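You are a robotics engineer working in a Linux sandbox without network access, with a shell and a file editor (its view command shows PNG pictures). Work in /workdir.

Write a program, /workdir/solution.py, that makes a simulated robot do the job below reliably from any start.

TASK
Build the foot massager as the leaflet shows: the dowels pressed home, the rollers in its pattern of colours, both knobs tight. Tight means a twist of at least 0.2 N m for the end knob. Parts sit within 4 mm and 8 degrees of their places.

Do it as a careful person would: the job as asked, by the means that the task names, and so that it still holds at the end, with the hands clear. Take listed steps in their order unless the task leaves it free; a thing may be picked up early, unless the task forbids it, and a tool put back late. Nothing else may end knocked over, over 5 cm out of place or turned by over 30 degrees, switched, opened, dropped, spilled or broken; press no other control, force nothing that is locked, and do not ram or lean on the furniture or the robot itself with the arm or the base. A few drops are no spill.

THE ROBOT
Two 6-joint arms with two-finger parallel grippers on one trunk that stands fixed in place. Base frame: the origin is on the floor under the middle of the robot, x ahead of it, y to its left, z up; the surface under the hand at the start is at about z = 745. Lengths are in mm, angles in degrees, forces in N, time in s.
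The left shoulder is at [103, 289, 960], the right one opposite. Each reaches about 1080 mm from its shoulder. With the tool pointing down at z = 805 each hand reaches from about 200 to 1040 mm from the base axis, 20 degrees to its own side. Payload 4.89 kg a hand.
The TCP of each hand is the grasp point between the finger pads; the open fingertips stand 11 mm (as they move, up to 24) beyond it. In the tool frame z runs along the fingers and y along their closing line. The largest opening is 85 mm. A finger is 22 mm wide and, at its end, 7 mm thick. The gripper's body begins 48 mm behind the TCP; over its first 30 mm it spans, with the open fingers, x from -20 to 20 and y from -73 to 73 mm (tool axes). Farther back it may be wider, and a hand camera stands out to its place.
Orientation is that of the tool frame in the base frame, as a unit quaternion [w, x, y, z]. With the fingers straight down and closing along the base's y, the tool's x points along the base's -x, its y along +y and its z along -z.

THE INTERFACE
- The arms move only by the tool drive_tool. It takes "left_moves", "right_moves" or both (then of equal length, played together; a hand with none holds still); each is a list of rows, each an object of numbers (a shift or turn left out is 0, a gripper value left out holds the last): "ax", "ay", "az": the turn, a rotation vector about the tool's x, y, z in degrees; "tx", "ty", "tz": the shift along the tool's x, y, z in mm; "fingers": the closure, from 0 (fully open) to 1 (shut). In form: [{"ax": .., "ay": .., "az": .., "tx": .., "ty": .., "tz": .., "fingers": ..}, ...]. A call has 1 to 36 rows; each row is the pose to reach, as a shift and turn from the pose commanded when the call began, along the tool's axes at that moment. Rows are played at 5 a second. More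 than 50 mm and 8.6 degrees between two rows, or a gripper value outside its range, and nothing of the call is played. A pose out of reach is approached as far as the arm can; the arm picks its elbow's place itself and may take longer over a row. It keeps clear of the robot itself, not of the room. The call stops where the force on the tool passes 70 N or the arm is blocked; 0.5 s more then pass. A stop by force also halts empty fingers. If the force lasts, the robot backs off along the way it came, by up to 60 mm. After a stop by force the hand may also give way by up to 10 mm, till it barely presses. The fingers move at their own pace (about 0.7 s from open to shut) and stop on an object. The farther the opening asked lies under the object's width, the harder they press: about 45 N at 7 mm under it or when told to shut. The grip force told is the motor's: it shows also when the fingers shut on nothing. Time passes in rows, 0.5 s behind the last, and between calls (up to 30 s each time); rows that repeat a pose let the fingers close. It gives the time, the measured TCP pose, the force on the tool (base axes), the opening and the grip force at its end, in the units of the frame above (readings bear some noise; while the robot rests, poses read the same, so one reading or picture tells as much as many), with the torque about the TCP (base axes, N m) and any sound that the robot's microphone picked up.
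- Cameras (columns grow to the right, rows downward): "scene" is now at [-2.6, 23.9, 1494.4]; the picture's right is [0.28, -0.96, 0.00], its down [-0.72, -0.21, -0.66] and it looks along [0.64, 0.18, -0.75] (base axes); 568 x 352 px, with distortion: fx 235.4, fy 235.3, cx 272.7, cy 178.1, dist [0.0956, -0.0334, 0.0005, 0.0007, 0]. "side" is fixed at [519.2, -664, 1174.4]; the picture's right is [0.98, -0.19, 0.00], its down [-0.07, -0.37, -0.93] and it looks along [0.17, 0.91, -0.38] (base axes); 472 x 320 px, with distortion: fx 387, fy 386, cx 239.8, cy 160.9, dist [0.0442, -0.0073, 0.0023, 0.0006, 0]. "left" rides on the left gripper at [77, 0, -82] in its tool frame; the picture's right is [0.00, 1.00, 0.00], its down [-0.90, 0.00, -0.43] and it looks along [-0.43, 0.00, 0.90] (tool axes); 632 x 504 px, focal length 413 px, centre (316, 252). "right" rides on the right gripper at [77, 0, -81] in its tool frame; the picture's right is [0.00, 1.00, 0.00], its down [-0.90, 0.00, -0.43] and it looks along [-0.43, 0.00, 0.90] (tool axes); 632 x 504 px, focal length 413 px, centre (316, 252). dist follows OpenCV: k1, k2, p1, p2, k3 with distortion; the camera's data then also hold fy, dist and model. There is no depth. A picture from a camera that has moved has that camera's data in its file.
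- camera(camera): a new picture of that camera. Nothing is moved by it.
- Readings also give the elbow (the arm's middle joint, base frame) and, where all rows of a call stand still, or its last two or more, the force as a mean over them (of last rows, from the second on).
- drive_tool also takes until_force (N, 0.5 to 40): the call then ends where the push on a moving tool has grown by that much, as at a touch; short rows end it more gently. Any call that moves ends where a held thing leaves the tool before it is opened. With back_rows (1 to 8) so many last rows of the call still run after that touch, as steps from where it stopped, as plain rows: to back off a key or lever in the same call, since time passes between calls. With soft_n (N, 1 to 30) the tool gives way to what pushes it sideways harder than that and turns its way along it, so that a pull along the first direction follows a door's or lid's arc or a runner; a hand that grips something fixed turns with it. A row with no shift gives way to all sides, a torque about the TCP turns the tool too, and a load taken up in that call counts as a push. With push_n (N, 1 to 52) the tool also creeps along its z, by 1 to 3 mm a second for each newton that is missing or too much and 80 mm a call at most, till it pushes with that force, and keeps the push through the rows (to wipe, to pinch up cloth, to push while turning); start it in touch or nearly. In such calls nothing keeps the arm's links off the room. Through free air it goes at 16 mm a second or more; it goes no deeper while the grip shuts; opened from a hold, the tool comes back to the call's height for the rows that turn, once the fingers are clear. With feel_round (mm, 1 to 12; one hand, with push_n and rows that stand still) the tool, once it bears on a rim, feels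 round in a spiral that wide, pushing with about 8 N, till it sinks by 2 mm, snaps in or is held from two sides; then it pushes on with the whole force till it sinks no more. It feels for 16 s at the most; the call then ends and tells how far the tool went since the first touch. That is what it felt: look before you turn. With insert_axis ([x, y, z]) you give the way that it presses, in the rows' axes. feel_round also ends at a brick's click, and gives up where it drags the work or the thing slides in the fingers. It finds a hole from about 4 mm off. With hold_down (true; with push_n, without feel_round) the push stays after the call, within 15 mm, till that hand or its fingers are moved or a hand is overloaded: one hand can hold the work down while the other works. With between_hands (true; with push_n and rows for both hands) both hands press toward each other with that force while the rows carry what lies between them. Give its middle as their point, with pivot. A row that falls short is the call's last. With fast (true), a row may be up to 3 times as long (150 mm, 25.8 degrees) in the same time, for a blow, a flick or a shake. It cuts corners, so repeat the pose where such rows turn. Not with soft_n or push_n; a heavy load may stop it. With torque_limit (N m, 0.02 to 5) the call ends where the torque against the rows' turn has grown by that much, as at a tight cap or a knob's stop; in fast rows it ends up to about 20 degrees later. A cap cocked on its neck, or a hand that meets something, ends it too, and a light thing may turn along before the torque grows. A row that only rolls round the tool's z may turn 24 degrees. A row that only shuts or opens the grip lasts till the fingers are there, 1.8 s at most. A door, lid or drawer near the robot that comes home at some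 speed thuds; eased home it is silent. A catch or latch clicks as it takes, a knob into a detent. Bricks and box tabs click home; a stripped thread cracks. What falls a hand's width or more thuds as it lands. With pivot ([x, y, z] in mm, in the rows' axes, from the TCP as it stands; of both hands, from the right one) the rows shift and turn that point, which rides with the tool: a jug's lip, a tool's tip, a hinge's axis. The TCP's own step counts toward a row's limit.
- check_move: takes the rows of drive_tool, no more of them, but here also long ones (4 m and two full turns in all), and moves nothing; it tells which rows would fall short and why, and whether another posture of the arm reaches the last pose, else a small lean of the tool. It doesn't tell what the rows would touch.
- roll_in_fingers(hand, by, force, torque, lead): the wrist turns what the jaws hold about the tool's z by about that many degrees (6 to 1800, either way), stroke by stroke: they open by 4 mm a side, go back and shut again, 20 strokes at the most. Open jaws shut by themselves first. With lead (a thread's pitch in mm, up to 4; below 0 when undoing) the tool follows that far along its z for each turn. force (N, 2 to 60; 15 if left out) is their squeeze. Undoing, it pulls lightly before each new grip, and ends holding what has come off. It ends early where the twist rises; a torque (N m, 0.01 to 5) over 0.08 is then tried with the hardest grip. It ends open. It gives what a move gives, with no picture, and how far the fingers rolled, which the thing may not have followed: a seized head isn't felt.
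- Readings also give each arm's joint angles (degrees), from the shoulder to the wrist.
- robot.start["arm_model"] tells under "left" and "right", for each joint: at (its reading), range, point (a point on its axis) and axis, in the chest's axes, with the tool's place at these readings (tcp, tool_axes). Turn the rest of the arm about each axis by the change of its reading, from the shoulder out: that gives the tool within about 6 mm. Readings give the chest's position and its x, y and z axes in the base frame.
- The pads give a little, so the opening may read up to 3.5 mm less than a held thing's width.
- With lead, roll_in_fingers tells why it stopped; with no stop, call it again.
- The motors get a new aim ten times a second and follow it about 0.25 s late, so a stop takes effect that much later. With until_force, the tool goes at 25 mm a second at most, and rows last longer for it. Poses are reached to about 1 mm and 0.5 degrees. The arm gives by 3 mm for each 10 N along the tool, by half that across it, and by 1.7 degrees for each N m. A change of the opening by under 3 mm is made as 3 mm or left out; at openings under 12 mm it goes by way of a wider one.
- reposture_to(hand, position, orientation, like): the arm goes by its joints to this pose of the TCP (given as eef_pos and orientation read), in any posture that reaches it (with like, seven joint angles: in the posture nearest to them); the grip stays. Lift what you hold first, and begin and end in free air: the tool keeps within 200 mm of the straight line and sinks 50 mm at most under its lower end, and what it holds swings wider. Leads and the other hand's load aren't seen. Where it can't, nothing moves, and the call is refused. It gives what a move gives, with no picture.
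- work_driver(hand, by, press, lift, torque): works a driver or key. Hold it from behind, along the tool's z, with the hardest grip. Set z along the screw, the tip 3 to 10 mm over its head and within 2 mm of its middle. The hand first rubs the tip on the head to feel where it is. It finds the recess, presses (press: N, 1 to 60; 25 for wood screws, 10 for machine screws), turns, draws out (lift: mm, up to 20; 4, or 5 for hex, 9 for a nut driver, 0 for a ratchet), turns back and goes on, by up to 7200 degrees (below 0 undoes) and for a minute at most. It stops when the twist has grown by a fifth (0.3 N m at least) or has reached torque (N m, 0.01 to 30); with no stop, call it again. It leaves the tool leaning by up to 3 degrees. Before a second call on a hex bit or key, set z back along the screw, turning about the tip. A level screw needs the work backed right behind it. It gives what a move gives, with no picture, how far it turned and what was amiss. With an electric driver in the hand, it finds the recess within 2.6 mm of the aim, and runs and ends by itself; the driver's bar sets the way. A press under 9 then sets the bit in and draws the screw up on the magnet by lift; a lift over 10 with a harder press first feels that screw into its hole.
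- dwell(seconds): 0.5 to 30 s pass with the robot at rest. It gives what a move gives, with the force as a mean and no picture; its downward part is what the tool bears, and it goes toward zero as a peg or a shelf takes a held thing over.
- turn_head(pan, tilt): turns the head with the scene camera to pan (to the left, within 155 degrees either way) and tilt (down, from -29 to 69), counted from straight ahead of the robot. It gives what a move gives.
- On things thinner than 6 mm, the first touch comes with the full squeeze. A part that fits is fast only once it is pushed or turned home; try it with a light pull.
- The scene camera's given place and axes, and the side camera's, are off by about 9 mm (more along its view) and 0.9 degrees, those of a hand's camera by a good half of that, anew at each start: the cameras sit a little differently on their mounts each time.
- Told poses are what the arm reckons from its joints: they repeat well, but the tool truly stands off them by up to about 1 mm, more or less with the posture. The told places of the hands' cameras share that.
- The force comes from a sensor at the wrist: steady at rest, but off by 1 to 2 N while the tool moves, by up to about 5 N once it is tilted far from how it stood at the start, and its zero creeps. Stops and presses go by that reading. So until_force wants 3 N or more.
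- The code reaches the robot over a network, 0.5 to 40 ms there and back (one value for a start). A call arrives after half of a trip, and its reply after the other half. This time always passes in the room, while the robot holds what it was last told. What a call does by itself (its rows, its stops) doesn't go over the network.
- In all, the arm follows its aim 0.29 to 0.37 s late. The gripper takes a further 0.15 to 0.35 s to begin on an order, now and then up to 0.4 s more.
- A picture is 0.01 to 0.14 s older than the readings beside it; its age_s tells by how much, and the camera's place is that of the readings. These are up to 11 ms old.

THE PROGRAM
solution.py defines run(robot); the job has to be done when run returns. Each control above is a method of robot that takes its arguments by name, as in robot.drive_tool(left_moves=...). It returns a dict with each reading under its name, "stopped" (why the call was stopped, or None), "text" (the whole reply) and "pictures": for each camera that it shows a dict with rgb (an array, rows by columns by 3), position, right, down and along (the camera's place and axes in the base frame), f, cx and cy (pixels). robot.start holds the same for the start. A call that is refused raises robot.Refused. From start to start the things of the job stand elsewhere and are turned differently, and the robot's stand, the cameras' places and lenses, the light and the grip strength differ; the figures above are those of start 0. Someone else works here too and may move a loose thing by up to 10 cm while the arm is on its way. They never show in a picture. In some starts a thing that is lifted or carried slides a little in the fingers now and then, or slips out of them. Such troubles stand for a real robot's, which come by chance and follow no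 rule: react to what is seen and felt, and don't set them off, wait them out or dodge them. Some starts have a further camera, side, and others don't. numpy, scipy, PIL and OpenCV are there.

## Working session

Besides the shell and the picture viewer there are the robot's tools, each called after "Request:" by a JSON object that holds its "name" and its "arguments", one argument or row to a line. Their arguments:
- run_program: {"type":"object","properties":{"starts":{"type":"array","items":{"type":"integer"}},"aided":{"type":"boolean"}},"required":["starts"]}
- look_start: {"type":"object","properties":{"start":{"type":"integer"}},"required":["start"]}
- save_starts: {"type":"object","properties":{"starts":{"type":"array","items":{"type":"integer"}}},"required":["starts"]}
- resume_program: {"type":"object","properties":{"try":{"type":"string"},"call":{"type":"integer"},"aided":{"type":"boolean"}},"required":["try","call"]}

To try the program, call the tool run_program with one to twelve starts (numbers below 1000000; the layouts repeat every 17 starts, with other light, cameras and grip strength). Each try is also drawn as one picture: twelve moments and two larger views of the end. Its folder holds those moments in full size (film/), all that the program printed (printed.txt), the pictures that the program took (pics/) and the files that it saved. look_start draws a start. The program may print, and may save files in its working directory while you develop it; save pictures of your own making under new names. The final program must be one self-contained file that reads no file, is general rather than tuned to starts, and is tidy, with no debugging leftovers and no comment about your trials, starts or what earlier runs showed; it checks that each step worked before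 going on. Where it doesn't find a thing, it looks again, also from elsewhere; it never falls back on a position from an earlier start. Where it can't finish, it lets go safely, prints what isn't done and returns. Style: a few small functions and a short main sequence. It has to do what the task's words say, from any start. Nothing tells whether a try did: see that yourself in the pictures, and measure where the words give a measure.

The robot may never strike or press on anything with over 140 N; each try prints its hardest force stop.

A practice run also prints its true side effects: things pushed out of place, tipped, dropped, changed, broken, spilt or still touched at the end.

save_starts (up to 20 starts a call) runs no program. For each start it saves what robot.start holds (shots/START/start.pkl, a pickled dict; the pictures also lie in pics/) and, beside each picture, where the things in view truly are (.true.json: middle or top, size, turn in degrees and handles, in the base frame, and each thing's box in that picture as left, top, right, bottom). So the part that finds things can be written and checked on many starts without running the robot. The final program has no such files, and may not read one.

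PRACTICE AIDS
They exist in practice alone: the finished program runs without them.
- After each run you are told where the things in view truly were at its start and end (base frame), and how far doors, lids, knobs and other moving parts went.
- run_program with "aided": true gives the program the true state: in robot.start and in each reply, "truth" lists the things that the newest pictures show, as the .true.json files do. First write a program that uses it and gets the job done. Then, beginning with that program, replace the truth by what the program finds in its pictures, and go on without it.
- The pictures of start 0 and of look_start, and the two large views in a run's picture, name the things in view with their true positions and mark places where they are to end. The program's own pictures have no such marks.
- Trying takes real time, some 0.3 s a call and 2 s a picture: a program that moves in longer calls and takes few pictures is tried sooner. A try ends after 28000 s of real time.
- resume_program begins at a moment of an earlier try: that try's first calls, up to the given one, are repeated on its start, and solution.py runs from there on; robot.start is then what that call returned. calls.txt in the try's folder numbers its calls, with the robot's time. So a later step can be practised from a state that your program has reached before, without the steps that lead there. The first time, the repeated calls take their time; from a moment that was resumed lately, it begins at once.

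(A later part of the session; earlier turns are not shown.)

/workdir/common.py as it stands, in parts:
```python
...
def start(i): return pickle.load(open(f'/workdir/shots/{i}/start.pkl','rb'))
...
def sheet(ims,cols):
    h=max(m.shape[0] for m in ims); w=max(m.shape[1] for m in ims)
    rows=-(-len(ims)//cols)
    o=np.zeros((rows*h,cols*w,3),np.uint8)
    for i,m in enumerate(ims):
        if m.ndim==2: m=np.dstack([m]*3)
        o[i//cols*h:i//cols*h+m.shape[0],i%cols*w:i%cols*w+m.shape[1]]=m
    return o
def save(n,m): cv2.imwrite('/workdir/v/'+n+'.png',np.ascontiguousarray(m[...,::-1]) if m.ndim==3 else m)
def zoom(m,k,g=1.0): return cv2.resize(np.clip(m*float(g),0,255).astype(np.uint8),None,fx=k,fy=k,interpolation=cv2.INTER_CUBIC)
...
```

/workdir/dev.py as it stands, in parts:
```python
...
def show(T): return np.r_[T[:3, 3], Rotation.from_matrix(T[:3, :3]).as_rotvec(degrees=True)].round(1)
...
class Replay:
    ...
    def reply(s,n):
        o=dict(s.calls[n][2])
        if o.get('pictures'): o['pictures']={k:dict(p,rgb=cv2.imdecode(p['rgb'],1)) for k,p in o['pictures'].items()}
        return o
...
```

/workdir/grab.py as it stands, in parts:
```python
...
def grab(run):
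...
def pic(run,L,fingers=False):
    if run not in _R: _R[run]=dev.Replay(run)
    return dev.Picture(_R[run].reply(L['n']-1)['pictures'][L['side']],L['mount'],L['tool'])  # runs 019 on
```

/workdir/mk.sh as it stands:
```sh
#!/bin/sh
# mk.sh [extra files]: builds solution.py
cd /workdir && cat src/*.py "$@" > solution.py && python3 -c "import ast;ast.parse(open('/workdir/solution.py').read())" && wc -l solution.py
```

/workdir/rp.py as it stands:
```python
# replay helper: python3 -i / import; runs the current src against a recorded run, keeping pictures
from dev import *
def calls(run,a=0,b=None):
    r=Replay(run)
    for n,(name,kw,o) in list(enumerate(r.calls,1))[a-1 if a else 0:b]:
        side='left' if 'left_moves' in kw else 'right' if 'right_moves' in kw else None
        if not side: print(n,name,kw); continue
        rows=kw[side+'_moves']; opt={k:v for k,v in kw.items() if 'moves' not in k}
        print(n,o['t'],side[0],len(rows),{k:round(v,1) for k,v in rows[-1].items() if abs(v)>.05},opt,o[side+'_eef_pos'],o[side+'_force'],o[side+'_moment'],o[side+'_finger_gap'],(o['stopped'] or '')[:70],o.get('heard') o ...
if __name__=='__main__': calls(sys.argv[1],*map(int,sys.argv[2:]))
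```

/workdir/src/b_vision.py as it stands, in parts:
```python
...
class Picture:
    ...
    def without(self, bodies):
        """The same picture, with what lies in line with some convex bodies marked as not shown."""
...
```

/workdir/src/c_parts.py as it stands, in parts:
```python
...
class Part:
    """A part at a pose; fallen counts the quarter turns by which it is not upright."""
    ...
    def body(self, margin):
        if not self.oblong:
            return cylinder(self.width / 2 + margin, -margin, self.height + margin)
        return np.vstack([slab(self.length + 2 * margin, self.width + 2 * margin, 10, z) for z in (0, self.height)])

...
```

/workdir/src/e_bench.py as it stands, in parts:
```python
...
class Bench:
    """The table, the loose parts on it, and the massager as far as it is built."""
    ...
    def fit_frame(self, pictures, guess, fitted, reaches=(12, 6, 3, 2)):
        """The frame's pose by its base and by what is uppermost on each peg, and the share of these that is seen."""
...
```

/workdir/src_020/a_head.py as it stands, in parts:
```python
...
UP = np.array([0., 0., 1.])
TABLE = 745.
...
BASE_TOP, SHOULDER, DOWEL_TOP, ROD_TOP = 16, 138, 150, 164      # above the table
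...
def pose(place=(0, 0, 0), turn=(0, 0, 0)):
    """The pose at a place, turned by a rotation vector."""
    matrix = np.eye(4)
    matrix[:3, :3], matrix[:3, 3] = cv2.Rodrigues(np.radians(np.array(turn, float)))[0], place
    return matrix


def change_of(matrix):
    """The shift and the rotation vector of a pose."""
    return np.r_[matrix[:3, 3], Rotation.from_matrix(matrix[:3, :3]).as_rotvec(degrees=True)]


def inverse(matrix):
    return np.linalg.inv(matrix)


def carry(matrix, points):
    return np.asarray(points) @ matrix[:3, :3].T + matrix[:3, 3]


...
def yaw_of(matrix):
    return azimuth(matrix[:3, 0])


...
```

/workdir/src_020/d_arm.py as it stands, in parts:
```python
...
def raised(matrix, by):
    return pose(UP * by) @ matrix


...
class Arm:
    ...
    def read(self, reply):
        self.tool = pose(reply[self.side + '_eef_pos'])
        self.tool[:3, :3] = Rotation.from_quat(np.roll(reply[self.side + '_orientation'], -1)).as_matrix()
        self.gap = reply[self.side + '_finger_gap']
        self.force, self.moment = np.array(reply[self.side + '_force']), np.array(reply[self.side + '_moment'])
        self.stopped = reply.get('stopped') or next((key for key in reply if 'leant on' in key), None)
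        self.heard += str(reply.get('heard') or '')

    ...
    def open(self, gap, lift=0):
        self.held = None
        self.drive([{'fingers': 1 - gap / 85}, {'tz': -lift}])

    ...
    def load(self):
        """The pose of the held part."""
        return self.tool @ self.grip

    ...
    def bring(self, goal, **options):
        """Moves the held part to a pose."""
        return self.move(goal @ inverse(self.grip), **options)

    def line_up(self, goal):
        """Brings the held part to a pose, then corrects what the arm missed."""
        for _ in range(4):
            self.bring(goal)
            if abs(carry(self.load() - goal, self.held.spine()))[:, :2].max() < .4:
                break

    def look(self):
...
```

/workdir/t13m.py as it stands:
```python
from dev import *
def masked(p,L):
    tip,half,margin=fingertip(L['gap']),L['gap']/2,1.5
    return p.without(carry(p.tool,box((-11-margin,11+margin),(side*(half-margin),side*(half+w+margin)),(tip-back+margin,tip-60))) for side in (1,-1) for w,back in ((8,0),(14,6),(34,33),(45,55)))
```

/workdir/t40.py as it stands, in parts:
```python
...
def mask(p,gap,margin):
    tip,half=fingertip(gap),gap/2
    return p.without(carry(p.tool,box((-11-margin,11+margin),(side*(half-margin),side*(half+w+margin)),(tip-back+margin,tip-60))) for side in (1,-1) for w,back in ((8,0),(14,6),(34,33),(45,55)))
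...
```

```bash
cd /workdir && cat dev.py common.py grab.py t45.py | cut -c1-220; python3 rp.py 026_start35 345 372 | cut -c1-230
```

```text
from common import *
import sys,time
for f in sorted(glob.glob('/workdir/src/*.py')): exec(compile(open(f).read(),f,'exec'))
np.set_printoptions(suppress=True,precision=2,linewidth=220)
def overlay(pic,items,k=2,g=1.4):
    im=zoom(pic.data['rgb'],k,g); im[cv2.resize(pic.shown,None,fx=k,fy=k,interpolation=0)==0]//=2
    for T,outl in items:
        for b,c in outl:
            e=trace(pic,inverse(pic.pose)@T,b,c,2)
            h=cv2.convexHull(((pic.project(carry(T,b))+.5)*k*16).astype('i4')); cv2.polylines(im,[h],True,(255,255,0),1,cv2.LINE_AA,4)
            for u in e.pixels: cv2.circle(im,tuple(((u+.5)*k).astype(int)),1,(255,0,255),-1)
    return im
def say(*a): print(*a)
def show(T): return np.r_[T[:3, 3], Rotation.from_matrix(T[:3, :3]).as_rotvec(degrees=True)].round(1)
def true_frame(T): return None
class Replay:
    class Refused(Exception): pass
    class End(BaseException): pass
    def __init__(s,run):
        s.start,s.calls=pickle.load(open(f'/workdir/runs/{run}/calls.pkl','rb')); s.n=0; s.truth=None
    def reply(s,n):
        o=dict(s.calls[n][2])
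        if o.get('pictures'): o['pictures']={k:dict(p,rgb=cv2.imdecode(p['rgb'],1)) for k,p in o['pictures'].items()}
        return o
    def __getattr__(s,name):
        def call(**kw):
            if s.n>=len(s.calls) or s.calls[s.n][0]!=name: raise s.End(f'diverged at {s.n}')
            s.n+=1; o=s.reply(s.n-1); s.truth=o.get('truth') or s.truth; s.t=o.get('t',0); return o
        return call
import pickle,cv2,numpy as np,json,glob
def start(i): return pickle.load(open(f'/workdir/shots/{i}/start.pkl','rb'))
def truth(i):
    th={}
    for f in glob.glob(f'/workdir/shots/{i}/pics/*.true.json'):
        for t in json.load(open(f))['things']: th[(t['name'],tuple(t['centre']))]=t
    return list(th.values())
def sheet(ims,cols):
    h=max(m.shape[0] for m in ims); w=max(m.shape[1] for m in ims)
    rows=-(-len(ims)//cols)
    o=np.zeros((rows*h,cols*w,3),np.uint8)
    for i,m in enumerate(ims):
        if m.ndim==2: m=np.dstack([m]*3)
        o[i//cols*h:i//cols*h+m.shape[0],i%cols*w:i%cols*w+m.shape[1]]=m
    return o
def save(n,m): cv2.imwrite('/workdir/v/'+n+'.png',np.ascontiguousarray(m[...,::-1]) if m.ndim==3 else m)
def zoom(m,k,g=1.0): return cv2.resize(np.clip(m*float(g),0,255).astype(np.uint8),None,fx=k,fy=k,interpolation=cv2.INTER_CUBIC)
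def data(i):
    f=sorted(glob.glob(f'/workdir/runs/00[34]_start{i}/shots.pkl'))
    return pickle.load(open(f[-1],'rb')) if f else None
HAVE=[0,1,2,3,4,5,6,7,8,10,11,12]
# replays a run with the solution.py it was made with; returns every look with its state
from common import *
import dev,sys,os
def grab(run):
    f=f'/workdir/runs/{run}/looks.pkl'
    if os.path.exists(f): return pickle.load(open(f,'rb'))
    src=open(f'/workdir/runs/{run}/solution.py').read().split('# ---- dev logging')[0]
    g={'say':lambda *a:None,'show':dev.show,'true_frame':lambda T:None}; exec(src,g)
    r=dev.Replay(run); out=[]; B=[]
    oi=g['Bench'].__init__
    def init(s,*a): B.append(s); oi(s,*a)
    g['Bench'].__init__=init
    ol=g['Arm'].look
    def look(s,*a):
        grip=None if s.grip is None else s.grip.copy(); p=ol(s,*a); b=B[0]
        out.append(dict(n=r.n,side=s.side,mount=s.mount,tool=s.tool,gap=s.gap,held=s.held and s.held.kind,grip=grip,fn=sys._getframe(1).f_code.co_name,
            frame=b.frame and b.frame.pose,fitted=[(q.kind,q.pose) for q in b.fitted],parts=[(q.kind,q.pose) for q in b.parts],truth=r.truth,
            part=(lambda q:q and (q.kind,q.pose))(sys._getframe(1).f_locals.get('part'))))
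        return p
    g['Arm'].look=look
    r.t=0
    class R(dev.Replay):
        pass
    try: g['run'](r)
    except BaseException as e: print('replay end',repr(e),r.n,len(r.calls))
    pickle.dump(out,open(f,'wb')); return out
_R={}
def pic(run,L,fingers=False):
    if run not in _R: _R[run]=dev.Replay(run)
    return dev.Picture(_R[run].reply(L['n']-1)['pictures'][L['side']],L['mount'],L['tool'])  # runs 019 on
from t40 import *
from grab import pic
run=sys.argv[1]; Ls=grab(run); ims=[]
for i,L in enumerate(Ls):
    if L['held']=='rail' and L['fn']=='aim' and len(ims)<8:
        p=mask(pic(run,L),L['gap'],1.5); q=Part('rail',pose()); G=L['tool']@Ls[i+1]['grip']
        im=overlay(p.without([carry(G,q.body(2))]),[(G,q.in_hand)],k=1,g=1.8); ims.append(im)
        print(L['n'],place_of(L['tool']),yaw_and_tilt(L['tool']),[ (t['name'],(t['centre']-carry(G,UP*8)).round(1),t['tilt']) for t in L['truth'] if 'rail' in t['name']])
save('a',sheet(ims,3))
345 588.3 r 6 {'tx': 0.4, 'ty': -1.1, 'tz': -187.4} {} [911.2, -345.8, 985.2] [0.6, -1.0, -0.7] [0.17, 0.07, 0.0] 54.0  
346 590.6 r 8 {'tx': 69.9, 'ty': 249.9, 'tz': -0.2, 'ax': -0.1, 'az': -4.9} {} [695.7, -201.9, 984.5] [0.2, -1.1, -0.1] [0.17, 0.03, -0.01] 54.0  
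347 camera {'camera': 'right'}
348 592.2 r 4 {'tx': 99.4, 'ty': 0.4, 'tz': -0.9, 'ax': -0.1, 'ay': 0.2} {} [625.6, -272.2, 985.3] [-0.1, -0.5, -0.4] [0.08, -0.02, -0.03] 54.0  
349 camera {'camera': 'right'}
350 594.0 r 5 {'tx': -0.3, 'ty': -150.1, 'ax': 0.1, 'ay': -0.3, 'az': -0.2} {} [733.4, -377.3, 985.6] [0.2, -0.4, -1.0] [0.06, 0.02, -0.01] 54.0  
351 camera {'camera': 'right'}
352 595.6 r 4 {'tx': -99.1, 'ty': -0.2, 'tz': 0.4, 'ax': -0.2, 'ay': -0.1, 'az': 0.4} {} [802.3, -305.9, 985.4] [0.7, -0.5, -1.6] [0.08, 0.1, -0.02] 54.0  
353 camera {'camera': 'right'}
354 597.5 r 5 {'tx': 109.4, 'ty': 74.7, 'tz': -0.3, 'ax': 0.5, 'ay': 1.1, 'az': 0.3} {} [672.8, -331.5, 985.2] [0.7, -0.2, -1.1] [0.05, 0.1, -0.01] 54.0  
355 598.6 r 2 {'tx': -0.5, 'ty': 0.7, 'tz': 36.7, 'ax': 0.2, 'ay': -0.3, 'az': -0.2} {} [671.7, -331.0, 949.0] [0.1, -0.1, -0.8] [0.03, 0.02, 0.0] 54.0  
356 599.6 r 2 {'tx': -0.3, 'ty': -0.5, 'tz': 11.5, 'ax': -0.2, 'ay': 0.4, 'az': 0.3} {} [672.8, -331.7, 937.4] [0.4, -1.0, -0.4] [0.14, 0.04, -0.02] 54.0  
357 600.6 r 2 {'tx': 0.1, 'ty': 0.7, 'tz': -0.1, 'ay': -0.3, 'az': -0.3} {} [671.8, -331.4, 937.3] [-0.3, 0.0, -0.8] [0.02, -0.07, -0.02] 54.0  
358 601.7 r 2 {'tx': -0.4, 'ty': -0.3, 'tz': -0.2, 'ax': 0.2, 'ay': 0.2, 'az': 0.3} {} [672.6, -331.7, 937.4] [0.2, 0.0, -0.3] [-0.01, -0.01, -0.02] 54.0  
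359 602.7 r 2 {'tx': -0.1, 'ty': 0.5, 'tz': -0.1, 'ax': -0.1, 'ay': -0.2, 'az': -0.2} {} [672.5, -331.5, 937.8] [0.3, -0.1, -0.3] [0.03, 0.03, -0.02] 54.0  
360 604.6 r 24 {'tx': -0.6, 'ty': 0.8, 'tz': 33.3, 'ax': -0.4, 'ay': -0.2, 'az': -0.2} {'until_force': 4} [672.3, -331.4, 931.4] [0.2, -0.5, -0.4] [0.09, 0.04, -0.02] 54.0 stopped in row 7 (right hand): the force on the tool chang
361 camera {'camera': 'right'}
362 605.9 r 2 {'tx': 0.1, 'ty': 0.2, 'tz': -6.1, 'ax': 1.0, 'ay': -0.1, 'az': -0.2} {} [672.0, -331.3, 938.2] [0.0, -0.9, -1.0] [0.15, -0.01, -0.02] 54.0  
363 606.9 r 2 {'tx': -2.1, 'ty': -0.1, 'tz': 0.7, 'ax': -0.1, 'ay': 0.4, 'az': 0.4} {} [673.1, -329.1, 937.2] [0.3, -0.8, -0.3] [0.12, 0.02, -0.01] 54.0  
364 607.9 r 2 {'tx': 0.2, 'ty': -0.9, 'tz': -0.3, 'ax': -0.2, 'ay': -0.2, 'az': -0.1} {} [674.0, -329.6, 937.6] [0.4, -0.5, -0.1] [0.1, 0.03, -0.04] 54.0  
365 609.8 r 24 {'tx': -0.1, 'ty': 0.3, 'tz': 33.1, 'ax': 0.2, 'ay': -0.4, 'az': -0.1} {'until_force': 4} [674.1, -330.0, 932.3] [0.3, 0.0, 0.7] [0.08, 0.02, -0.01] 54.0 stopped in row 7 (right hand): the force on the tool changed 
366 camera {'camera': 'right'}
367 611.0 r 2 {'tx': 0.3, 'ty': 0.4, 'tz': -5.2, 'ax': 0.4, 'ay': 0.6, 'az': -0.1} {} [673.1, -329.1, 937.0] [0.4, -0.5, -1.6] [0.08, 0.04, -0.03] 54.0  
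368 612.0 r 2 {'tx': 4.2, 'ty': -0.9, 'tz': -0.4, 'ax': 0.2, 'ay': -0.4, 'az': -0.1} {} [671.2, -333.4, 937.6] [0.6, -0.6, -0.2] [0.12, 0.08, -0.03] 54.0  
369 613.0 r 2 {'tx': -0.2, 'ty': 0.8, 'tz': 0.1, 'ax': 0.2, 'ay': -0.4, 'az': -0.1} {} [670.2, -332.8, 938.2] [1.2, -0.3, -0.3] [0.05, 0.16, -0.03] 54.0  
370 614.1 r 2 {'tx': -0.5, 'ty': -0.4, 'tz': 0.7, 'ax': -0.1, 'ay': 0.2, 'az': 0.4} {} [671.4, -332.3, 937.4] [-0.3, -0.6, -0.1] [0.09, -0.04, -0.03] 54.0  
371 615.1 r 2 {'tx': 0.7, 'ty': 0.1, 'tz': -0.1, 'ax': -0.1, 'ay': 0.2, 'az': -0.1} {} [671.3, -333.1, 937.1] [0.3, -0.8, -0.9] [0.11, 0.03, -0.04] 54.0  
372 617.1 r 23 {'tx': -0.5, 'ty': 0.9, 'tz': 32.6, 'ax': 0.1, 'ay': -0.3, 'az': -0.1} {'until_force': 4} [671.4, -332.9, 930.7] [0.6, 0.7, -0.6] [-0.02, 0.02, 0.0] 54.0 stopped in row 7 (right hand): the force on the tool changed 
```

```bash
cd /workdir && cat > t58.py <<'E'
from dev import *
r=Replay(sys.argv[1]); ns=list(map(int,sys.argv[2:]))
ims=[]
for n in ns:
    o=r.reply(n-1); p=list(o['pictures'].values())[0]
    ims.append(zoom(p['rgb'],1,1.8))
save('a',sheet(ims,2))
E
python3 t58.py 026_start35 361 366 373 347
```

```text
(no output)
```

View /workdir/v/a.png

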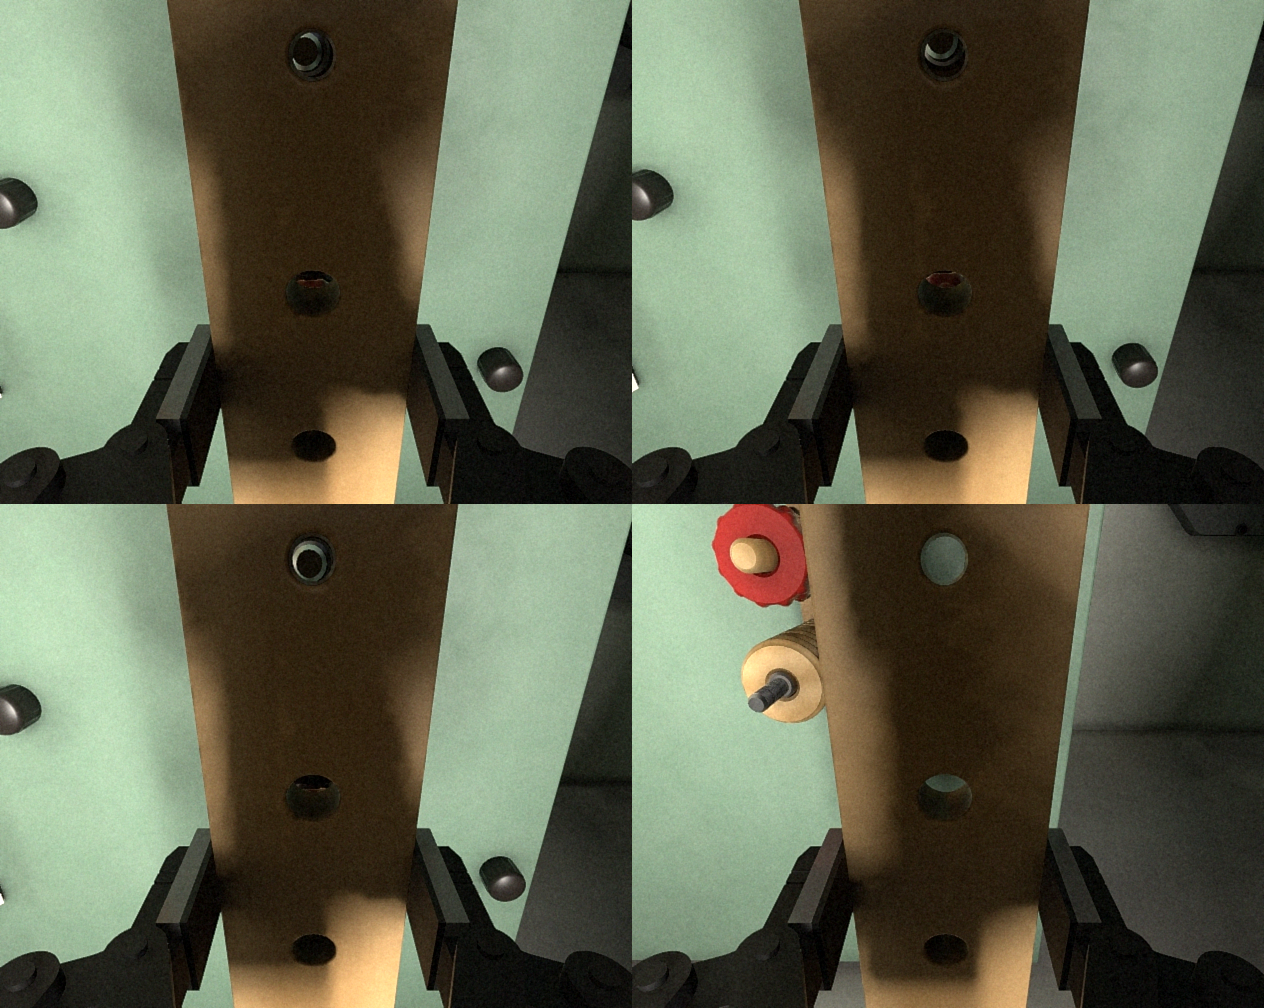

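```bash
cd /workdir && cat > t59.py <<'E'
import glob,re,sys
for d in sorted(glob.glob('runs/01[6-9]_*')+glob.glob('runs/02[06-9]_*')+glob.glob('runs/0[3-9]*')):
    try: t=open(d+'/log.txt').read()
    except: continue
    out=[]
    for blk in t.split('STEP ')[1:]:
        k=blk.split()[0]; tries=[float(m) for m in re.findall(r'try \w+ \[.*?\] z ([\d.-]+)',blk)]
        put=re.findall(r'put \[(.*?)\]',blk); pk=re.findall(r'pick .*\] (left|right)',blk)
        if k=='rail': out.append(('rail',pk,put,tries))
        if k=='dowel': out.append(('d',len(tries)))
    print(d[5:],*out)
E
python3 t59.py | cut -c1-260
```

```text
016_start1 ('d', 0) ('d', 0) ('rail', ['right'], ['45. -0.'], [])
016_start12 ('d', 0) ('d', 0) ('rail', ['left'], ['-80.  14.'], [])
016_start16 ('d', 0) ('d', 0)
016_start9 ('d', 0) ('d', 0) ('rail', ['left'], ['-93.  -0.'], [])
017_start16
018_start19 ('d', 1) ('d', 1)
018_start20 ('d', 1) ('d', 1)
018_start21 ('d', 2) ('d', 4) ('rail', ['left'], ['-92.  21.'], [164.0, 164.3, 164.3, 164.2, 138.4, 138.3])
018_start26 ('d', 1) ('d', 1) ('rail', ['left'], ['-92.  -0.'], [163.8, 138.1, 138.1])
018_start29 ('d', 1) ('d', 1) ('rail', ['left'], ['-79.  14.'], [164.5, 137.8, 137.8])
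018_start33 ('d', 0)
019_start10 ('d', 1) ('d', 1) ('rail', ['right'], [' 90. -35.', ' 90. -35.'], [163.8, 164.7, 162.5, 165.1, 165.0, 164.7, 165.0, 164.7, 165.1, 164.3, 165.0, 138.9, 138.9])
019_start11 ('d', 1) ('d', 1) ('rail', ['left'], ['-91.  -0.'], [137.3, 137.3])
019_start5 ('d', 1) ('d', 1) ('rail', ['left'], ['-91.  -0.'], [137.9, 137.9])
019_start6 ('d', 7) ('d', 1) ('rail', [], [], [])
019_start7 ('d', 1) ('d', 2) ('rail', ['left'], ['-97.  21.'], [137.8, 137.8])
019_start8 ('d', 0)
020_start13 ('d', 1) ('d', 1) ('rail', ['left'], ['-91.  -0.'], [137.5, 137.5])
020_start14 ('d', 1) ('d', 1) ('rail', ['left'], ['-94.  -0.'], [136.9, 136.9])
020_start15 ('d', 1) ('d', 1) ('rail', ['left'], ['-73.  -0.'], [137.9, 137.6])
020_start6 ('d', 1) ('d', 1) ('rail', ['left'], ['-258.   28.'], [138.4, 138.4])
020_start8 ('d', 1) ('d', 1) ('rail', ['left', 'left'], ['-90.   7.'], [138.0, 138.0])
026_start34 ('d', 1) ('d', 1) ('rail', ['left'], ['-90.  -0.'], [137.8, 137.8])
026_start35 ('d', 1) ('d', 1) ('rail', ['right'], ['45. -0.', '46. -0.', '46. -0.'], [161.8, 162.7, 161.1, 163.0, 162.2, 163.3, 163.3, 162.9, 162.8, 162.1, 163.0, 161.4, 162.9, 163.0, 159.6, 153.8, 163.7, 163.8, 162.8, 136.7, 136.7])
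026_start36 ('d', 1) ('d', 5) ('rail', ['left'], ['-90.  -0.'], [137.5, 137.5])
026_start37 ('d', 1) ('d', 1) ('rail', ['left'], ['-93.  -0.'], [137.6, 137.5])
026_start38 ('d', 1) ('d', 1) ('rail', ['left'], ['-90.  -0.'], [138.2, 138.0])
026_start43 ('d', 1) ('d', 1) ('rail', ['left'], ['-92.  -0.'], [138.0, 138.0])
026_start46 ('d', 1) ('d', 7) ('rail', ['left'], ['-79.  -0.'], [136.0, 136.0])
026_start50 ('d', 1) ('d', 3) ('rail', ['left'], ['-94.  -0.'], [136.6, 136.6])
```

```bash
cd /workdir && cat exp11.py | cut -c1-200; cat t40.py | head -20; python3 - <<'E'
from dev import *
r=Replay('020_start14')
for n in range(len(r.calls)-1,0,-1):
    t=r.calls[n][2].get('truth')
    if t: print([x for x in t if 'frame' in x['name'] or 'rail' in x['name']]); break
E
```

```text
def run(robot):
    start = dict(robot.start)
    if 'arm_model' not in start: start['arm_model'] = {s: {'point': [[60, y, 0]]} for s, y in (('left', 420), ('right', -420))}
    start['pictures'] = {s: robot.camera(camera=s)['pictures'][s] for s in ('left', 'right')}
    robot.start = start
    arm = Arm(robot, 'left')
    frame = pose((682.4, 103.7, TABLE), UP * 86)
    for x, push, limit in ((81, 16, .42), (-81, 16, .42)):
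        tool = tool_pose(carry(frame, (x, 0, SHOULDER + 16 + 15 + 13)), -20, 0)
        arm.travel(raised(tool, 30), 40); arm.move(tool, until_force=5); arm.shut()
        arm.drive([{}] * 6, push_n=push); z = arm.moment[2]
        print('tight', z, turn(arm, 25, .8, push_n=push, torque_limit=limit), arm.moment, place_of(arm.tool), round(yaw_and_tilt(arm.tool)[0], 1))
        arm.open(40); arm.shut(); arm.drive([{}] * 6, push_n=push); got = []
        for n in range(4):
            arm.drive([{'az': -1}, {'az': -1}], push_n=push); got.append(round(arm.moment[2], 2))
        print('undo', *got); got = []
        for n in range(14 if x < 0 else 0):
            arm.drive([{'az': 1.5}, {'az': 3}, {'az': 3}], push_n=push); got.append((round(arm.moment[2], 2), round(arm.tool[2, 3], 1)))
        print('on', np.array(got).T, arm.heard)
        arm.open(42, lift=5); arm.rise(arm.safe_height())
# recalibrates old runs with the current code and measures the bias against the truth
from dev import *
from grab import grab
from t13m import masked
import dev,os
def mask(p,gap,margin):
    tip,half=fingertip(gap),gap/2
    return p.without(carry(p.tool,box((-11-margin,11+margin),(side*(half-margin),side*(half+w+margin)),(tip-back+margin,tip-60))) for side in (1,-1) for w,back in ((8,0),(14,6),(34,33),(45,55)))
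class Old:
    def __init__(s,run):
        s.run=run; s.r=Replay(run); s.Ls=grab(run); s.b=Bench(s.r); s.arms={a.side:a for a in s.b.arms}; s.V={}
        for a in s.b.arms:
            P=s.V[a.side]=[s.pic(L,8) for L in s.Ls if L['side']==a.side and L['n']<28]
            a.mount=calibrate(P,a.mount,s.b.table,s.b.middle)
    def pic(s,L,margin=1.5):
        return mask(Picture(s.r.reply(L['n']-1)['pictures'][L['side']],s.arms[L['side']].mount,L['tool']),L['gap'],margin)
def near(L,p):
    t=min(L['truth'],key=lambda t:np.linalg.norm(np.array(t['centre'])-p)); return np.array(t['centre']),t['name']
def bias(o):
    R={}
[{'name': 'massager frame', 'centre': [682.0, 104.0, 827.0], 'size': [226.0, 54.0, 164.0], 'yaw': -94.0, 'tilt': 0, 'foot_top_z': [745.0, 909.0]}, {'name': 'side rail', 'centre': [682.0, 104.0, 891.0], 'size': [226.0, 54.0, 16.0], 'yaw': 86.0, 'tilt': 0, 'foot_top_z': [883.0, 899.0]}]
```

```bash
cd /workdir && cat > t60.py <<'E'
from grab import *
Ls=grab('026_start35')
L=[l for l in Ls if l['n']==361][0]
r=dev.Replay('026_start35')
pickle.dump(dict(L=L,arm_model=r.start['arm_model']),open('state.pkl','wb'))
for l in Ls:
    if l['held']=='rail' and l['fn']!='view': print(l['n'],l['fn'],l['frame'][:3,3],round(dev.yaw_of(l['frame']),2),round(dev.yaw_of(l['tool']@l['grip']),2),(l['tool']@l['grip'])[:3,3])
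E
python3 t60.py | tail -42
```

```text
Setback: a rail part would not go on
Setback: a rail part would not go on
347 aim [ 672.63 -331.53  745.17] 45.44 45.3 [ 695.92 -201.73  961.4 ]
349 aim [ 672.63 -331.53  745.17] 45.44 45.27 [ 625.89 -271.74  960.79]
351 aim [ 672.63 -331.53  745.17] 45.44 45.75 [ 733.89 -376.85  960.95]
353 aim [ 672.63 -331.53  745.17] 45.44 45.47 [ 802.79 -305.24  960.77]
361 feel_in [ 672.56 -331.1   744.89] 45.16 45.01 [ 672.32 -330.93  906.76]
366 feel_in [ 672.56 -331.1   744.89] 45.16 45.03 [ 674.57 -329.51  907.68]
373 feel_in [ 672.56 -331.1   744.89] 45.16 45.08 [ 671.52 -332.58  906.09]
380 feel_in [ 672.56 -331.1   744.89] 45.16 45.06 [ 671.77 -329.23  908.02]
384 feel_in [ 672.56 -331.1   744.89] 45.16 45.06 [ 672.51 -332.48  907.16]
389 feel_in [ 672.56 -331.1   744.89] 45.16 45.06 [ 670.26 -330.62  908.32]
393 feel_in [ 672.56 -331.1   744.89] 45.16 45.19 [ 674.64 -332.06  908.33]
400 feel_in [ 672.56 -331.1   744.89] 45.16 46.21 [ 672.53 -331.12  907.92]
404 feel_in [ 672.56 -331.1   744.89] 45.16 44.36 [ 672.69 -330.95  907.76]
434 aim [ 672.61 -330.85  744.96] 45.64 45.7 [ 695.91 -201.43  960.32]
436 aim [ 672.61 -330.85  744.96] 45.64 45.68 [ 626.32 -270.74  960.15]
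438 aim [ 672.61 -330.85  744.96] 45.64 45.69 [ 732.48 -376.58  959.95]
440 aim [ 672.61 -330.85  744.96] 45.64 45.79 [ 803.11 -304.01  960.82]
448 feel_in [ 672.23 -331.6   744.52] 45.39 45.44 [ 672.49 -331.97  907.1 ]
452 feel_in [ 672.23 -331.6   744.52] 45.39 45.36 [ 674.03 -329.96  907.95]
457 feel_in [ 672.23 -331.6   744.52] 45.39 45.37 [ 671.1  -332.69  906.43]
462 feel_in [ 672.23 -331.6   744.52] 45.39 45.62 [ 671.8  -329.78  907.95]
466 feel_in [ 672.23 -331.6   744.52] 45.39 45.63 [ 672.8  -333.65  908.05]
474 feel_in [ 672.23 -331.6   744.52] 45.39 45.18 [ 670.53 -331.46  898.83]
481 feel_in [ 672.23 -331.6   744.52] 45.39 45.63 [ 674.68 -332.65  908.68]
486 feel_in [ 672.23 -331.6   744.52] 45.39 46.35 [ 672.29 -331.13  908.78]
493 feel_in [ 672.23 -331.6   744.52] 45.39 44.23 [ 672.35 -331.82  907.75]
523 aim [ 672.49 -330.31  744.1 ] 45.68 45.78 [ 692.19 -199.44  958.3 ]
525 aim [ 672.49 -330.31  744.1 ] 45.68 45.79 [ 625.93 -272.15  961.34]
527 aim [ 672.49 -330.31  744.1 ] 45.68 45.91 [ 732.76 -375.42  960.27]
529 aim [ 672.49 -330.31  744.1 ] 45.68 45.62 [ 802.55 -305.71  961.75]
```

```bash
cd /workdir && cat > exp12.py <<'E'

def run(robot):
    import pickle
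    S = pickle.load(open('/workdir/state.pkl', 'rb')) if False else STATE
    start = dict(robot.start); start['arm_model'] = S['arm_model']
    start['pictures'] = {s: robot.camera(camera=s)['pictures'][s] for s in ('left', 'right')}
    robot.start = start
    arm = Arm(robot, 'right'); L = S['L']
    arm.mount, arm.mount_error, arm.grip, arm.first_grip = np.array(L['mount']), 1.5, np.array(L['grip']), np.array(L['grip'])
    arm.held = Part('rail', pose()); arm.look()
    goal0 = np.array(L['frame']) @ pose(UP * SHOULDER); entry = TABLE + ROD_TOP
    arm.bring(raised(goal0, 45))
    for tw in (0, .5, 1, -.5, 0):
        for dy in (0, 1, -1):
            row = []
            for dx in (1, 0, -1, -2):
                goal = goal0 @ pose((dx, dy, 0), UP * tw)
                hover = raised(goal, entry + 4 - goal[2, 3])
                arm.line_up(hover)
                t = arm.bring(raised(hover, -11), step=1.5, until_force=4)
                d = change_of(inverse(goal0) @ arm.load())
                row.append('%s(%.1f %.1f %.1f z%.0f)' % ('x' if t else 'O', d[0], d[1], d[5], arm.load()[2, 3] - TABLE))
                arm.look(); arm.bring(hover)
            print(tw, dy, *row)
E
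python3 - <<'E'
import pickle,numpy as np
S=pickle.load(open('/workdir/state.pkl','rb')); L=S['L']
st=dict(arm_model={k:{'point':np.array(v['point']).tolist()} for k,v in S['arm_model'].items()},L={k:L[k].tolist() for k in ('mount','grip','frame')})
open('/workdir/state_lit.py','w').write('\nSTATE = '+repr(st)+'\n')
E
./mk.sh state_lit.py exp12.py devlog.py
```

```text
1232 solution.py
```

Request:
{"name": "resume_program", "arguments": {
  "try": "runs/026_start35",
  "call": 354
}}

```text
start 35: the program ran to its end; ended at 978 s after 366 calls; force stops 0; side effects: fm rail is still touched; picture: runs/027_start35/film.png
truly, at the start (base frame, mm): massager frame middle [673.0, -333.0, 827.0], turned -135.0 degrees; ribbed roller middle [501.0, -399.0, 765.0], turned 156.0 degrees; ribbed roller middle [991.0, -174.0, 765.0], turned -24.0 degrees; ribbed roller middle [748.0, -352.0, 765.0], turned 35.0 degrees; brown studded roller middle [908.0, -102.0, 760.0], turned 21.0 degrees; red studded roller middle [753.0, -174.0, 760.0], turned -93.0 degrees; brown studded roller middle [573.0, -239.0, 760.0], turned -79.0 degrees; red studded roller middle [552.0, -500.0, 760.0], turned 59.0 degrees; red studded roller middle [822.0, -297.0, 760.0], turned -31.0 degrees; brown studded roller middle [382.0, -511.0, 760.0], turned -164.0 degrees; red studded roller middle [351.0, -594.0, 760.0], turned -101.0 degrees; brown studded roller middle [658.0, -224.0, 760.0], turned 32.0 degrees; ribbed roller middle [904.0, -208.0, 765.0], turned 129.0 degrees; ribbed roller middle [395.0, -431.0, 765.0], turned -30.0 degrees; ribbed roller middle [489.0, -617.0, 765.0], turned -35.0 degrees; side rail middle [911.0, -345.0, 753.0], turned -140.0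 degrees
truly, at the end (base frame, mm): massager frame middle [673.0, -333.0, 827.0], turned -135.0 degrees; ribbed roller middle [730.0, -275.0, 781.0], turned 176.0 degrees; ribbed roller middle [615.0, -390.0, 861.0], turned -25.0 degrees; ribbed roller middle [615.0, -391.0, 821.0], turned -61.0 degrees; brown studded roller middle [654.0, -351.0, 866.0], turned 22.0 degrees; red studded roller middle [691.0, -313.0, 806.0], turned -101.0 degrees; brown studded roller middle [654.0, -352.0, 806.0], turned -70.0 degrees; red studded roller middle [654.0, -351.0, 836.0], turned 104.0 degrees; red studded roller middle [654.0, -352.0, 776.0], turned -40.0 degrees; brown studded roller middle [692.0, -313.0, 836.0], turned -89.0 degrees; red studded roller middle [692.0, -312.0, 866.0], turned -57.0 degrees; brown studded roller middle [691.0, -313.0, 776.0], turned 31.0 degrees; ribbed roller middle [730.0, -275.0, 821.0], turned 126.0 degrees; ribbed roller middle [730.0, -275.0, 861.0], turned 15.0 degrees; ribbed roller middle [615.0, -390.0, 781.0], turned 36.0 degrees; side rail middle [671.0, -333.0, 922.0], turned -135.0 degrees
0 0 x(1.1 -0.0 0.3 z163) x(0.2 0.5 0.2 z163) O(-1.1 0.0 -0.1 z157) x(-1.9 -0.3 0.2 z162)
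0 1 x(1.4 1.2 0.3 z163) x(-0.2 0.9 -0.3 z163) O(-0.9 0.1 0.2 z157) x(-2.0 1.6 -0.3 z163)
0 -1 x(1.3 -0.6 -0.1 z163) x(-0.1 -1.0 -0.1 z163) O(-1.1 -1.1 -0.1 z157) O(-2.0 -1.2 0.1 z157)
0.5 0 x(0.9 0.2 0.6 z163) x(0.2 0.2 0.3 z163) x(-0.7 -0.8 0.7 z163) x(-2.0 -0.0 0.7 z162)
0.5 1 x(1.3 0.9 0.4 z163) x(0.3 1.5 0.7 z163) x(-1.1 1.4 0.8 z163) x(-1.7 0.9 0.4 z163)
0.5 -1 x(1.1 -1.2 0.3 z163) x(0.1 -0.7 0.7 z163) O(-1.6 -1.1 0.6 z157) O(-2.3 -0.9 0.6 z157)
1 0 x(1.3 -0.1 1.0 z163) x(0.6 -0.2 1.0 z163) x(-0.7 -0.1 1.0 z163) x(-2.1 -0.0 0.9 z162)
1 1 x(1.4 0.9 1.0 z163) x(0.4 1.3 1.1 z163) x(-1.0 1.2 1.0 z164) x(-2.4 0.9 1.0 z163)
1 -1 x(1.3 -1.3 1.0 z163) x(-0.1 -0.7 1.1 z163) x(-0.6 -1.2 0.8 z163) O(-1.7 -1.2 0.6 z157)
-0.5 0 x(1.4 -0.0 -0.5 z163) x(-0.6 0.4 -0.5 z162) x(-0.9 0.1 -0.8 z162) x(-2.3 0.2 -0.6 z160)
-0.5 1 x(1.2 1.2 -0.0 z163) x(0.6 0.9 -0.5 z163) x(-1.2 0.7 -0.7 z161) x(-1.6 1.0 -0.5 z162)
-0.5 -1 x(1.3 -1.1 -0.5 z163) x(0.7 -1.1 -0.5 z163) O(-1.2 -1.0 -0.3 z157) O(-1.9 -0.9 -0.2 z157)
0 0 x(1.6 0.1 0.4 z163) x(-0.6 0.1 -0.2 z163) x(-1.0 0.3 0.0 z161) x(-1.9 -0.3 0.1 z161)
0 1 x(1.0 0.9 0.2 z163) x(-0.1 0.7 0.1 z163) x(-0.7 1.0 0.1 z164) x(-2.2 1.3 -0.1 z163)
0 -1 x(1.4 -1.2 -0.0 z163) x(0.1 -0.8 -0.0 z163) x(-0.3 -1.0 -0.0 z162) O(-2.0 -1.3 0.0 z157)
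```

```bash
cd /workdir && for r in 026_start36 026_start46 026_start50; do echo == $r; sed -n '/STEP dowel \[-27/,/STEP brown/p' runs/$r/log.txt | cut -c1-140 | head -34; done
```

```text
== 026_start36
STEP dowel [-27.   0.   7.] call 59 t 100.8
 cost [19. 22.]
 pick dowel [957.74  -3.21 749.  ] left [-18. -35.]
  seen 0.94 [ 2.36 -1.64  0.  ]
  gap 11.5 [ 0.6  0.7  0.6 -0.   0.1  0.1]
  grip dowel 0.88 [ 0.  -0.1  0.   0.2  1.5 -0. ]
  frame 0.98 [ 2.  -0.4  0.6  0.2] truth None
 put [ 76. -35.] at [781.33 176.46 752.41]
  gauge -0.1 [-1.5 -1.4 -1.7]
  grip dowel 0.37 [-0.  -0.   0.1  1.   3.5  0. ]
  try True [-0.1 -0.2  9.2  0.  -0.2 -0. ] z 16.6 [-1.5 -1.5 -1.8]
  grip dowel 0.93 [-0.   0.   0.1  0.1  2.3 -0. ]
  try True [ 0.2  0.2  9.   0.2 -0.1 -0. ] z 16.5 [-2.4 -2.3 -1.8]
  grip dowel 0.99 [-0.  -0.   0.1  0.1  1.6 -0. ]
  try True [-0.8 -0.6  9.3 -0.1  0.1 -0. ] z 16.7 [-2.  -1.4 -2.1]
  grip dowel 0.98 [-0.  -0.1  0.1  0.1  1.7 -0. ]
  try True [-1.5 -1.2  6.2 -0.2  0.6 -0. ] z 13.6 [-1.6 -3.  -2.6]
  grip dowel 1.0 [-0.  -0.   0.1  0.1  1.7  0. ]
  try True [ 1.1  0.7  3.8  0.2 -0.4  0.1] z 11.2 [-2.2 -1.4 -1.5]
  frame 0.74 [ 0.5 -0.6 -0.7  0.4] truth None
  on 0.94 [-0.3  0.3  1.2  0.4 -1.2 -0. ]
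  touch [0.27 0.01 5.26] [0.2 0.3 1.4]
   ! 113 182 drive_tool snap 
  press [ 2.77 -0.59 -1.04] [-0.7 -0.7 48.7] snap
STEP brown [27.  0. 16.] call 115 t 184.7
== 026_start46
STEP dowel [-27.   0.   7.] call 57 t 98.0
 cost [19. 27.]
 pick dowel [970.32 -28.56 749.  ] right [ 24. -35.]
  seen 0.97 [0.98 0.5  0.  ]
  gap 12.1 [-0.1  0.7 -0.3  0.   0.1  0.1]
  grip dowel 0.93 [-0.   0.1  0.  -0.1  1.  -0. ]
  frame 0.96 [-0.9  0.1  0.7 -0.1] truth None
 put [ 85. -35.] at [721.24 103.15 752.05]
  gauge -0.1 [-0.6 -0.5 13.6]
  grip dowel 0.29 [ 0.   0.   0.1 -0.  -0.9  0. ]
  try True [ 0.1 -0.2  9.   0.   0.1 -0.2] z 16.0 [ 0.6 -0.1  1.3]
  grip dowel 0.93 [ 0.   0.   0.1 -0.  -0.3 -0. ]
  try True [ 0.4 -0.1  5.7 -0.1 -0.   0. ] z 12.7 [ 0.3 -0.4 -1.4]
  grip dowel 0.97 [0.  0.  0.1 0.  0.5 0. ]
  try True [-0.7  0.2  9.   0.2  0.1  0. ] z 16.1 [ 0.  -0.3  0.7]
  grip dowel 0.95 [ 0.   0.   0.1 -0.   1.   0. ]
  try True [-1.5  0.3  9.3 -0.   0.2 -0.1] z 16.3 [ 0.5 -0.1  1.4]
  grip dowel 0.96 [ 0.   0.1  0.1 -0.1  1.1  0. ]
  try True [-0.1 -0.2  9.3 -0.  -0.1 -0. ] z 16.3 [ 0.2 -0.7  2. ]
  grip dowel 0.93 [ 0.   0.   0.1 -0.1  1.2  0. ]
  try True [-0.4 -0.8  9.2 -0.2 -0.  -0.1] z 16.2 [ 0.6 -0.4  0.9]
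  grip dowel 0.93 [ 0.   0.1  0.1 -0.   1.1  0. ]
  try True [ 0.4 -0.2  4.6  0.  -0.5  0.1] z 11.7 [ 0.2 -0.3 -1.1]
  frame 0.78 [ 0.1 -1.2  0.3  0.3] truth None
  on 0.83 [-0.2  0.3  0.7  0.7  0.3 -0. ]
  touch [-0.11  0.07  5.19] [ 1.5 -0.4  2.5]
   ! 125 198 drive_tool snap 
  press [ 2.09  1.47 -2.11] [ 0.9 -1.2 47.7] snap
STEP brown [27.  0. 16.] call 127 t 200.6
== 026_start50
STEP dowel [-27.   0.   7.] call 54 t 82.8
 cost [0. 0.]
 pick dowel [ 635.46 -118.9   749.  ] right [22. -0.]
  seen 0.84 [1.21 0.55 0.  ]
  gap 12.1 [ 0.1 -0.5  0.2 -0.2 -0.1 -0.1]
  grip dowel 0.91 [-0.  -0.4  0.   0.   0.4 -0. ]
  frame 0.83 [-0.4  0.3 -0.6 -0.1] truth None
 put [41. -0.] at [507.85  80.37 752.64]
  gauge -0.4 [-0.1 -0.6  1.8]
  grip dowel 0.91 [-0.  -0.5  0.4  0.1  0.7 -0. ]
  try True [ 0.8 -1.5  9.  -0.5 -0.2  0.1] z 16.6 [0.8 0.4 1.3]
  grip dowel 0.8 [-0.  -0.5  0.4  0.1  1.3  0. ]
  try True [ 1.1 -0.5  8.9 -0.1 -0.3  0.1] z 16.5 [ 0.3 -0.8  0.9]
  grip dowel 0.84 [-0.  -0.7  0.4  0.2  2.6 -0. ]
  try True [ 1.2 -0.2  3.2  0.1 -0.6  0.1] z 10.8 [-0.4 -0.5 12.5]
  frame 0.74 [-0.2 -0.2 -0.3  0.1] truth None
  on 0.9 [-0.3  0.1  0.8 -0.6 -0.5  0. ]
  touch [-0.    0.52  5.39] [ 0.4 -0.2  2.1]
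   ! 94 142 drive_tool snap 
  press [ 2.7   2.02 -0.51] [ 0.8 -0.6 49.2] snap
STEP brown [27.  0. 16.] call 96 t 143.8
```

```bash
cd /workdir && cat > t61.py <<'E'
from dev import *
from grab import grab,pic
from t40 import mask
import dev
class B: pass
def fitf(b,pictures,guess,fitted,spread):
    real=dev.locate
    def loc(views,g,s,reaches): return real(views,g,spread,reaches)
    dev.__dict__['locate']=loc
    try: return Bench.fit_frame(b,pictures,guess,fitted)
    finally: dev.__dict__['locate']=real
for run in sys.argv[1:]:
    Ls=grab(run); b=Bench.__new__(Bench)
    idx=[i for i,L in enumerate(Ls) if L['held']=='rail' and L['fn']=='aim'][:4]
    idx=[i for i in idx if i<idx[0]+4]
    P=[]
    for i in idx:
        L=Ls[i]; p=mask(pic(run,L),L['gap'],1.5); G=L['tool']@L['grip']
        P.append(p.without([carry(G,Part('rail',pose()).body(2))]))
    fitted=[Part(k,q) for k,q in L['fitted']]
    f0,s0=fitf(b,P,L['frame'],fitted,(5,5,.7,0,0,3))
    out=[]
    for sp in (.3,1):
        f1,s1=fitf(b,P,L['frame'],fitted,(5,5,.7,sp,sp,3))
        d=inverse(f0@pose(UP*160))@f1@pose(UP*160); out+=[show(d),round(s1,2)]
    print(run,L['side'],len(P),round(s0,2),*out,flush=True)
E
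time python3 t61.py 026_start35 026_start34 026_start36 026_start37 026_start38 026_start43 026_start46 026_start50 2>&1 | grep -v Setback
```

```text
026_start35 right 4 0.69 [ 0.   0.   0.1 -0.1  0.1  0. ] 0.69 [-0. -0. -0. -0.  0.  0.] 0.69
026_start34 left 4 0.64 [-0.1  0.2  0.4 -0.1 -0.4  0.1] 0.62 [-0.2  0.3  0.5 -0.1 -0.6  0.1] 0.63
026_start36 left 4 0.68 [-0.1 -0.  -0.   0.  -0.2 -0. ] 0.68 [-0.1  0.  -0.   0.  -0.3 -0. ] 0.68
026_start37 left 4 0.6 [-0.2 -0.  -0.1 -0.1 -0.4  0.1] 0.62 [-0.3 -0.1  0.   0.  -0.5  0.1] 0.62
026_start38 left 3 0.57 [-0.  -0.1 -0.   0.3 -0.   0. ] 0.58 [ 0.  -0.1  0.1  0.3 -0.1 -0. ] 0.59
026_start43 left 4 0.69 [ 0.2 -0.1 -0.1  0.1  0.4 -0.1] 0.71 [ 0.2 -0.  -0.1 -0.   0.4 -0.1] 0.71
026_start46 left 4 0.63 [ 0.1 -0.2 -0.2  0.2  0.2 -0.1] 0.65 [ 0.1 -0.1 -0.5  0.2  0.5 -0. ] 0.64
026_start50 left 4 0.69 [-0.1 -0.   0.   0.1 -0.1  0. ] 0.69 [-0.1 -0.   0.   0.1 -0.2  0. ] 0.7
real	5m33.993s
user	4m58.085s
sys	0m2.827s
```

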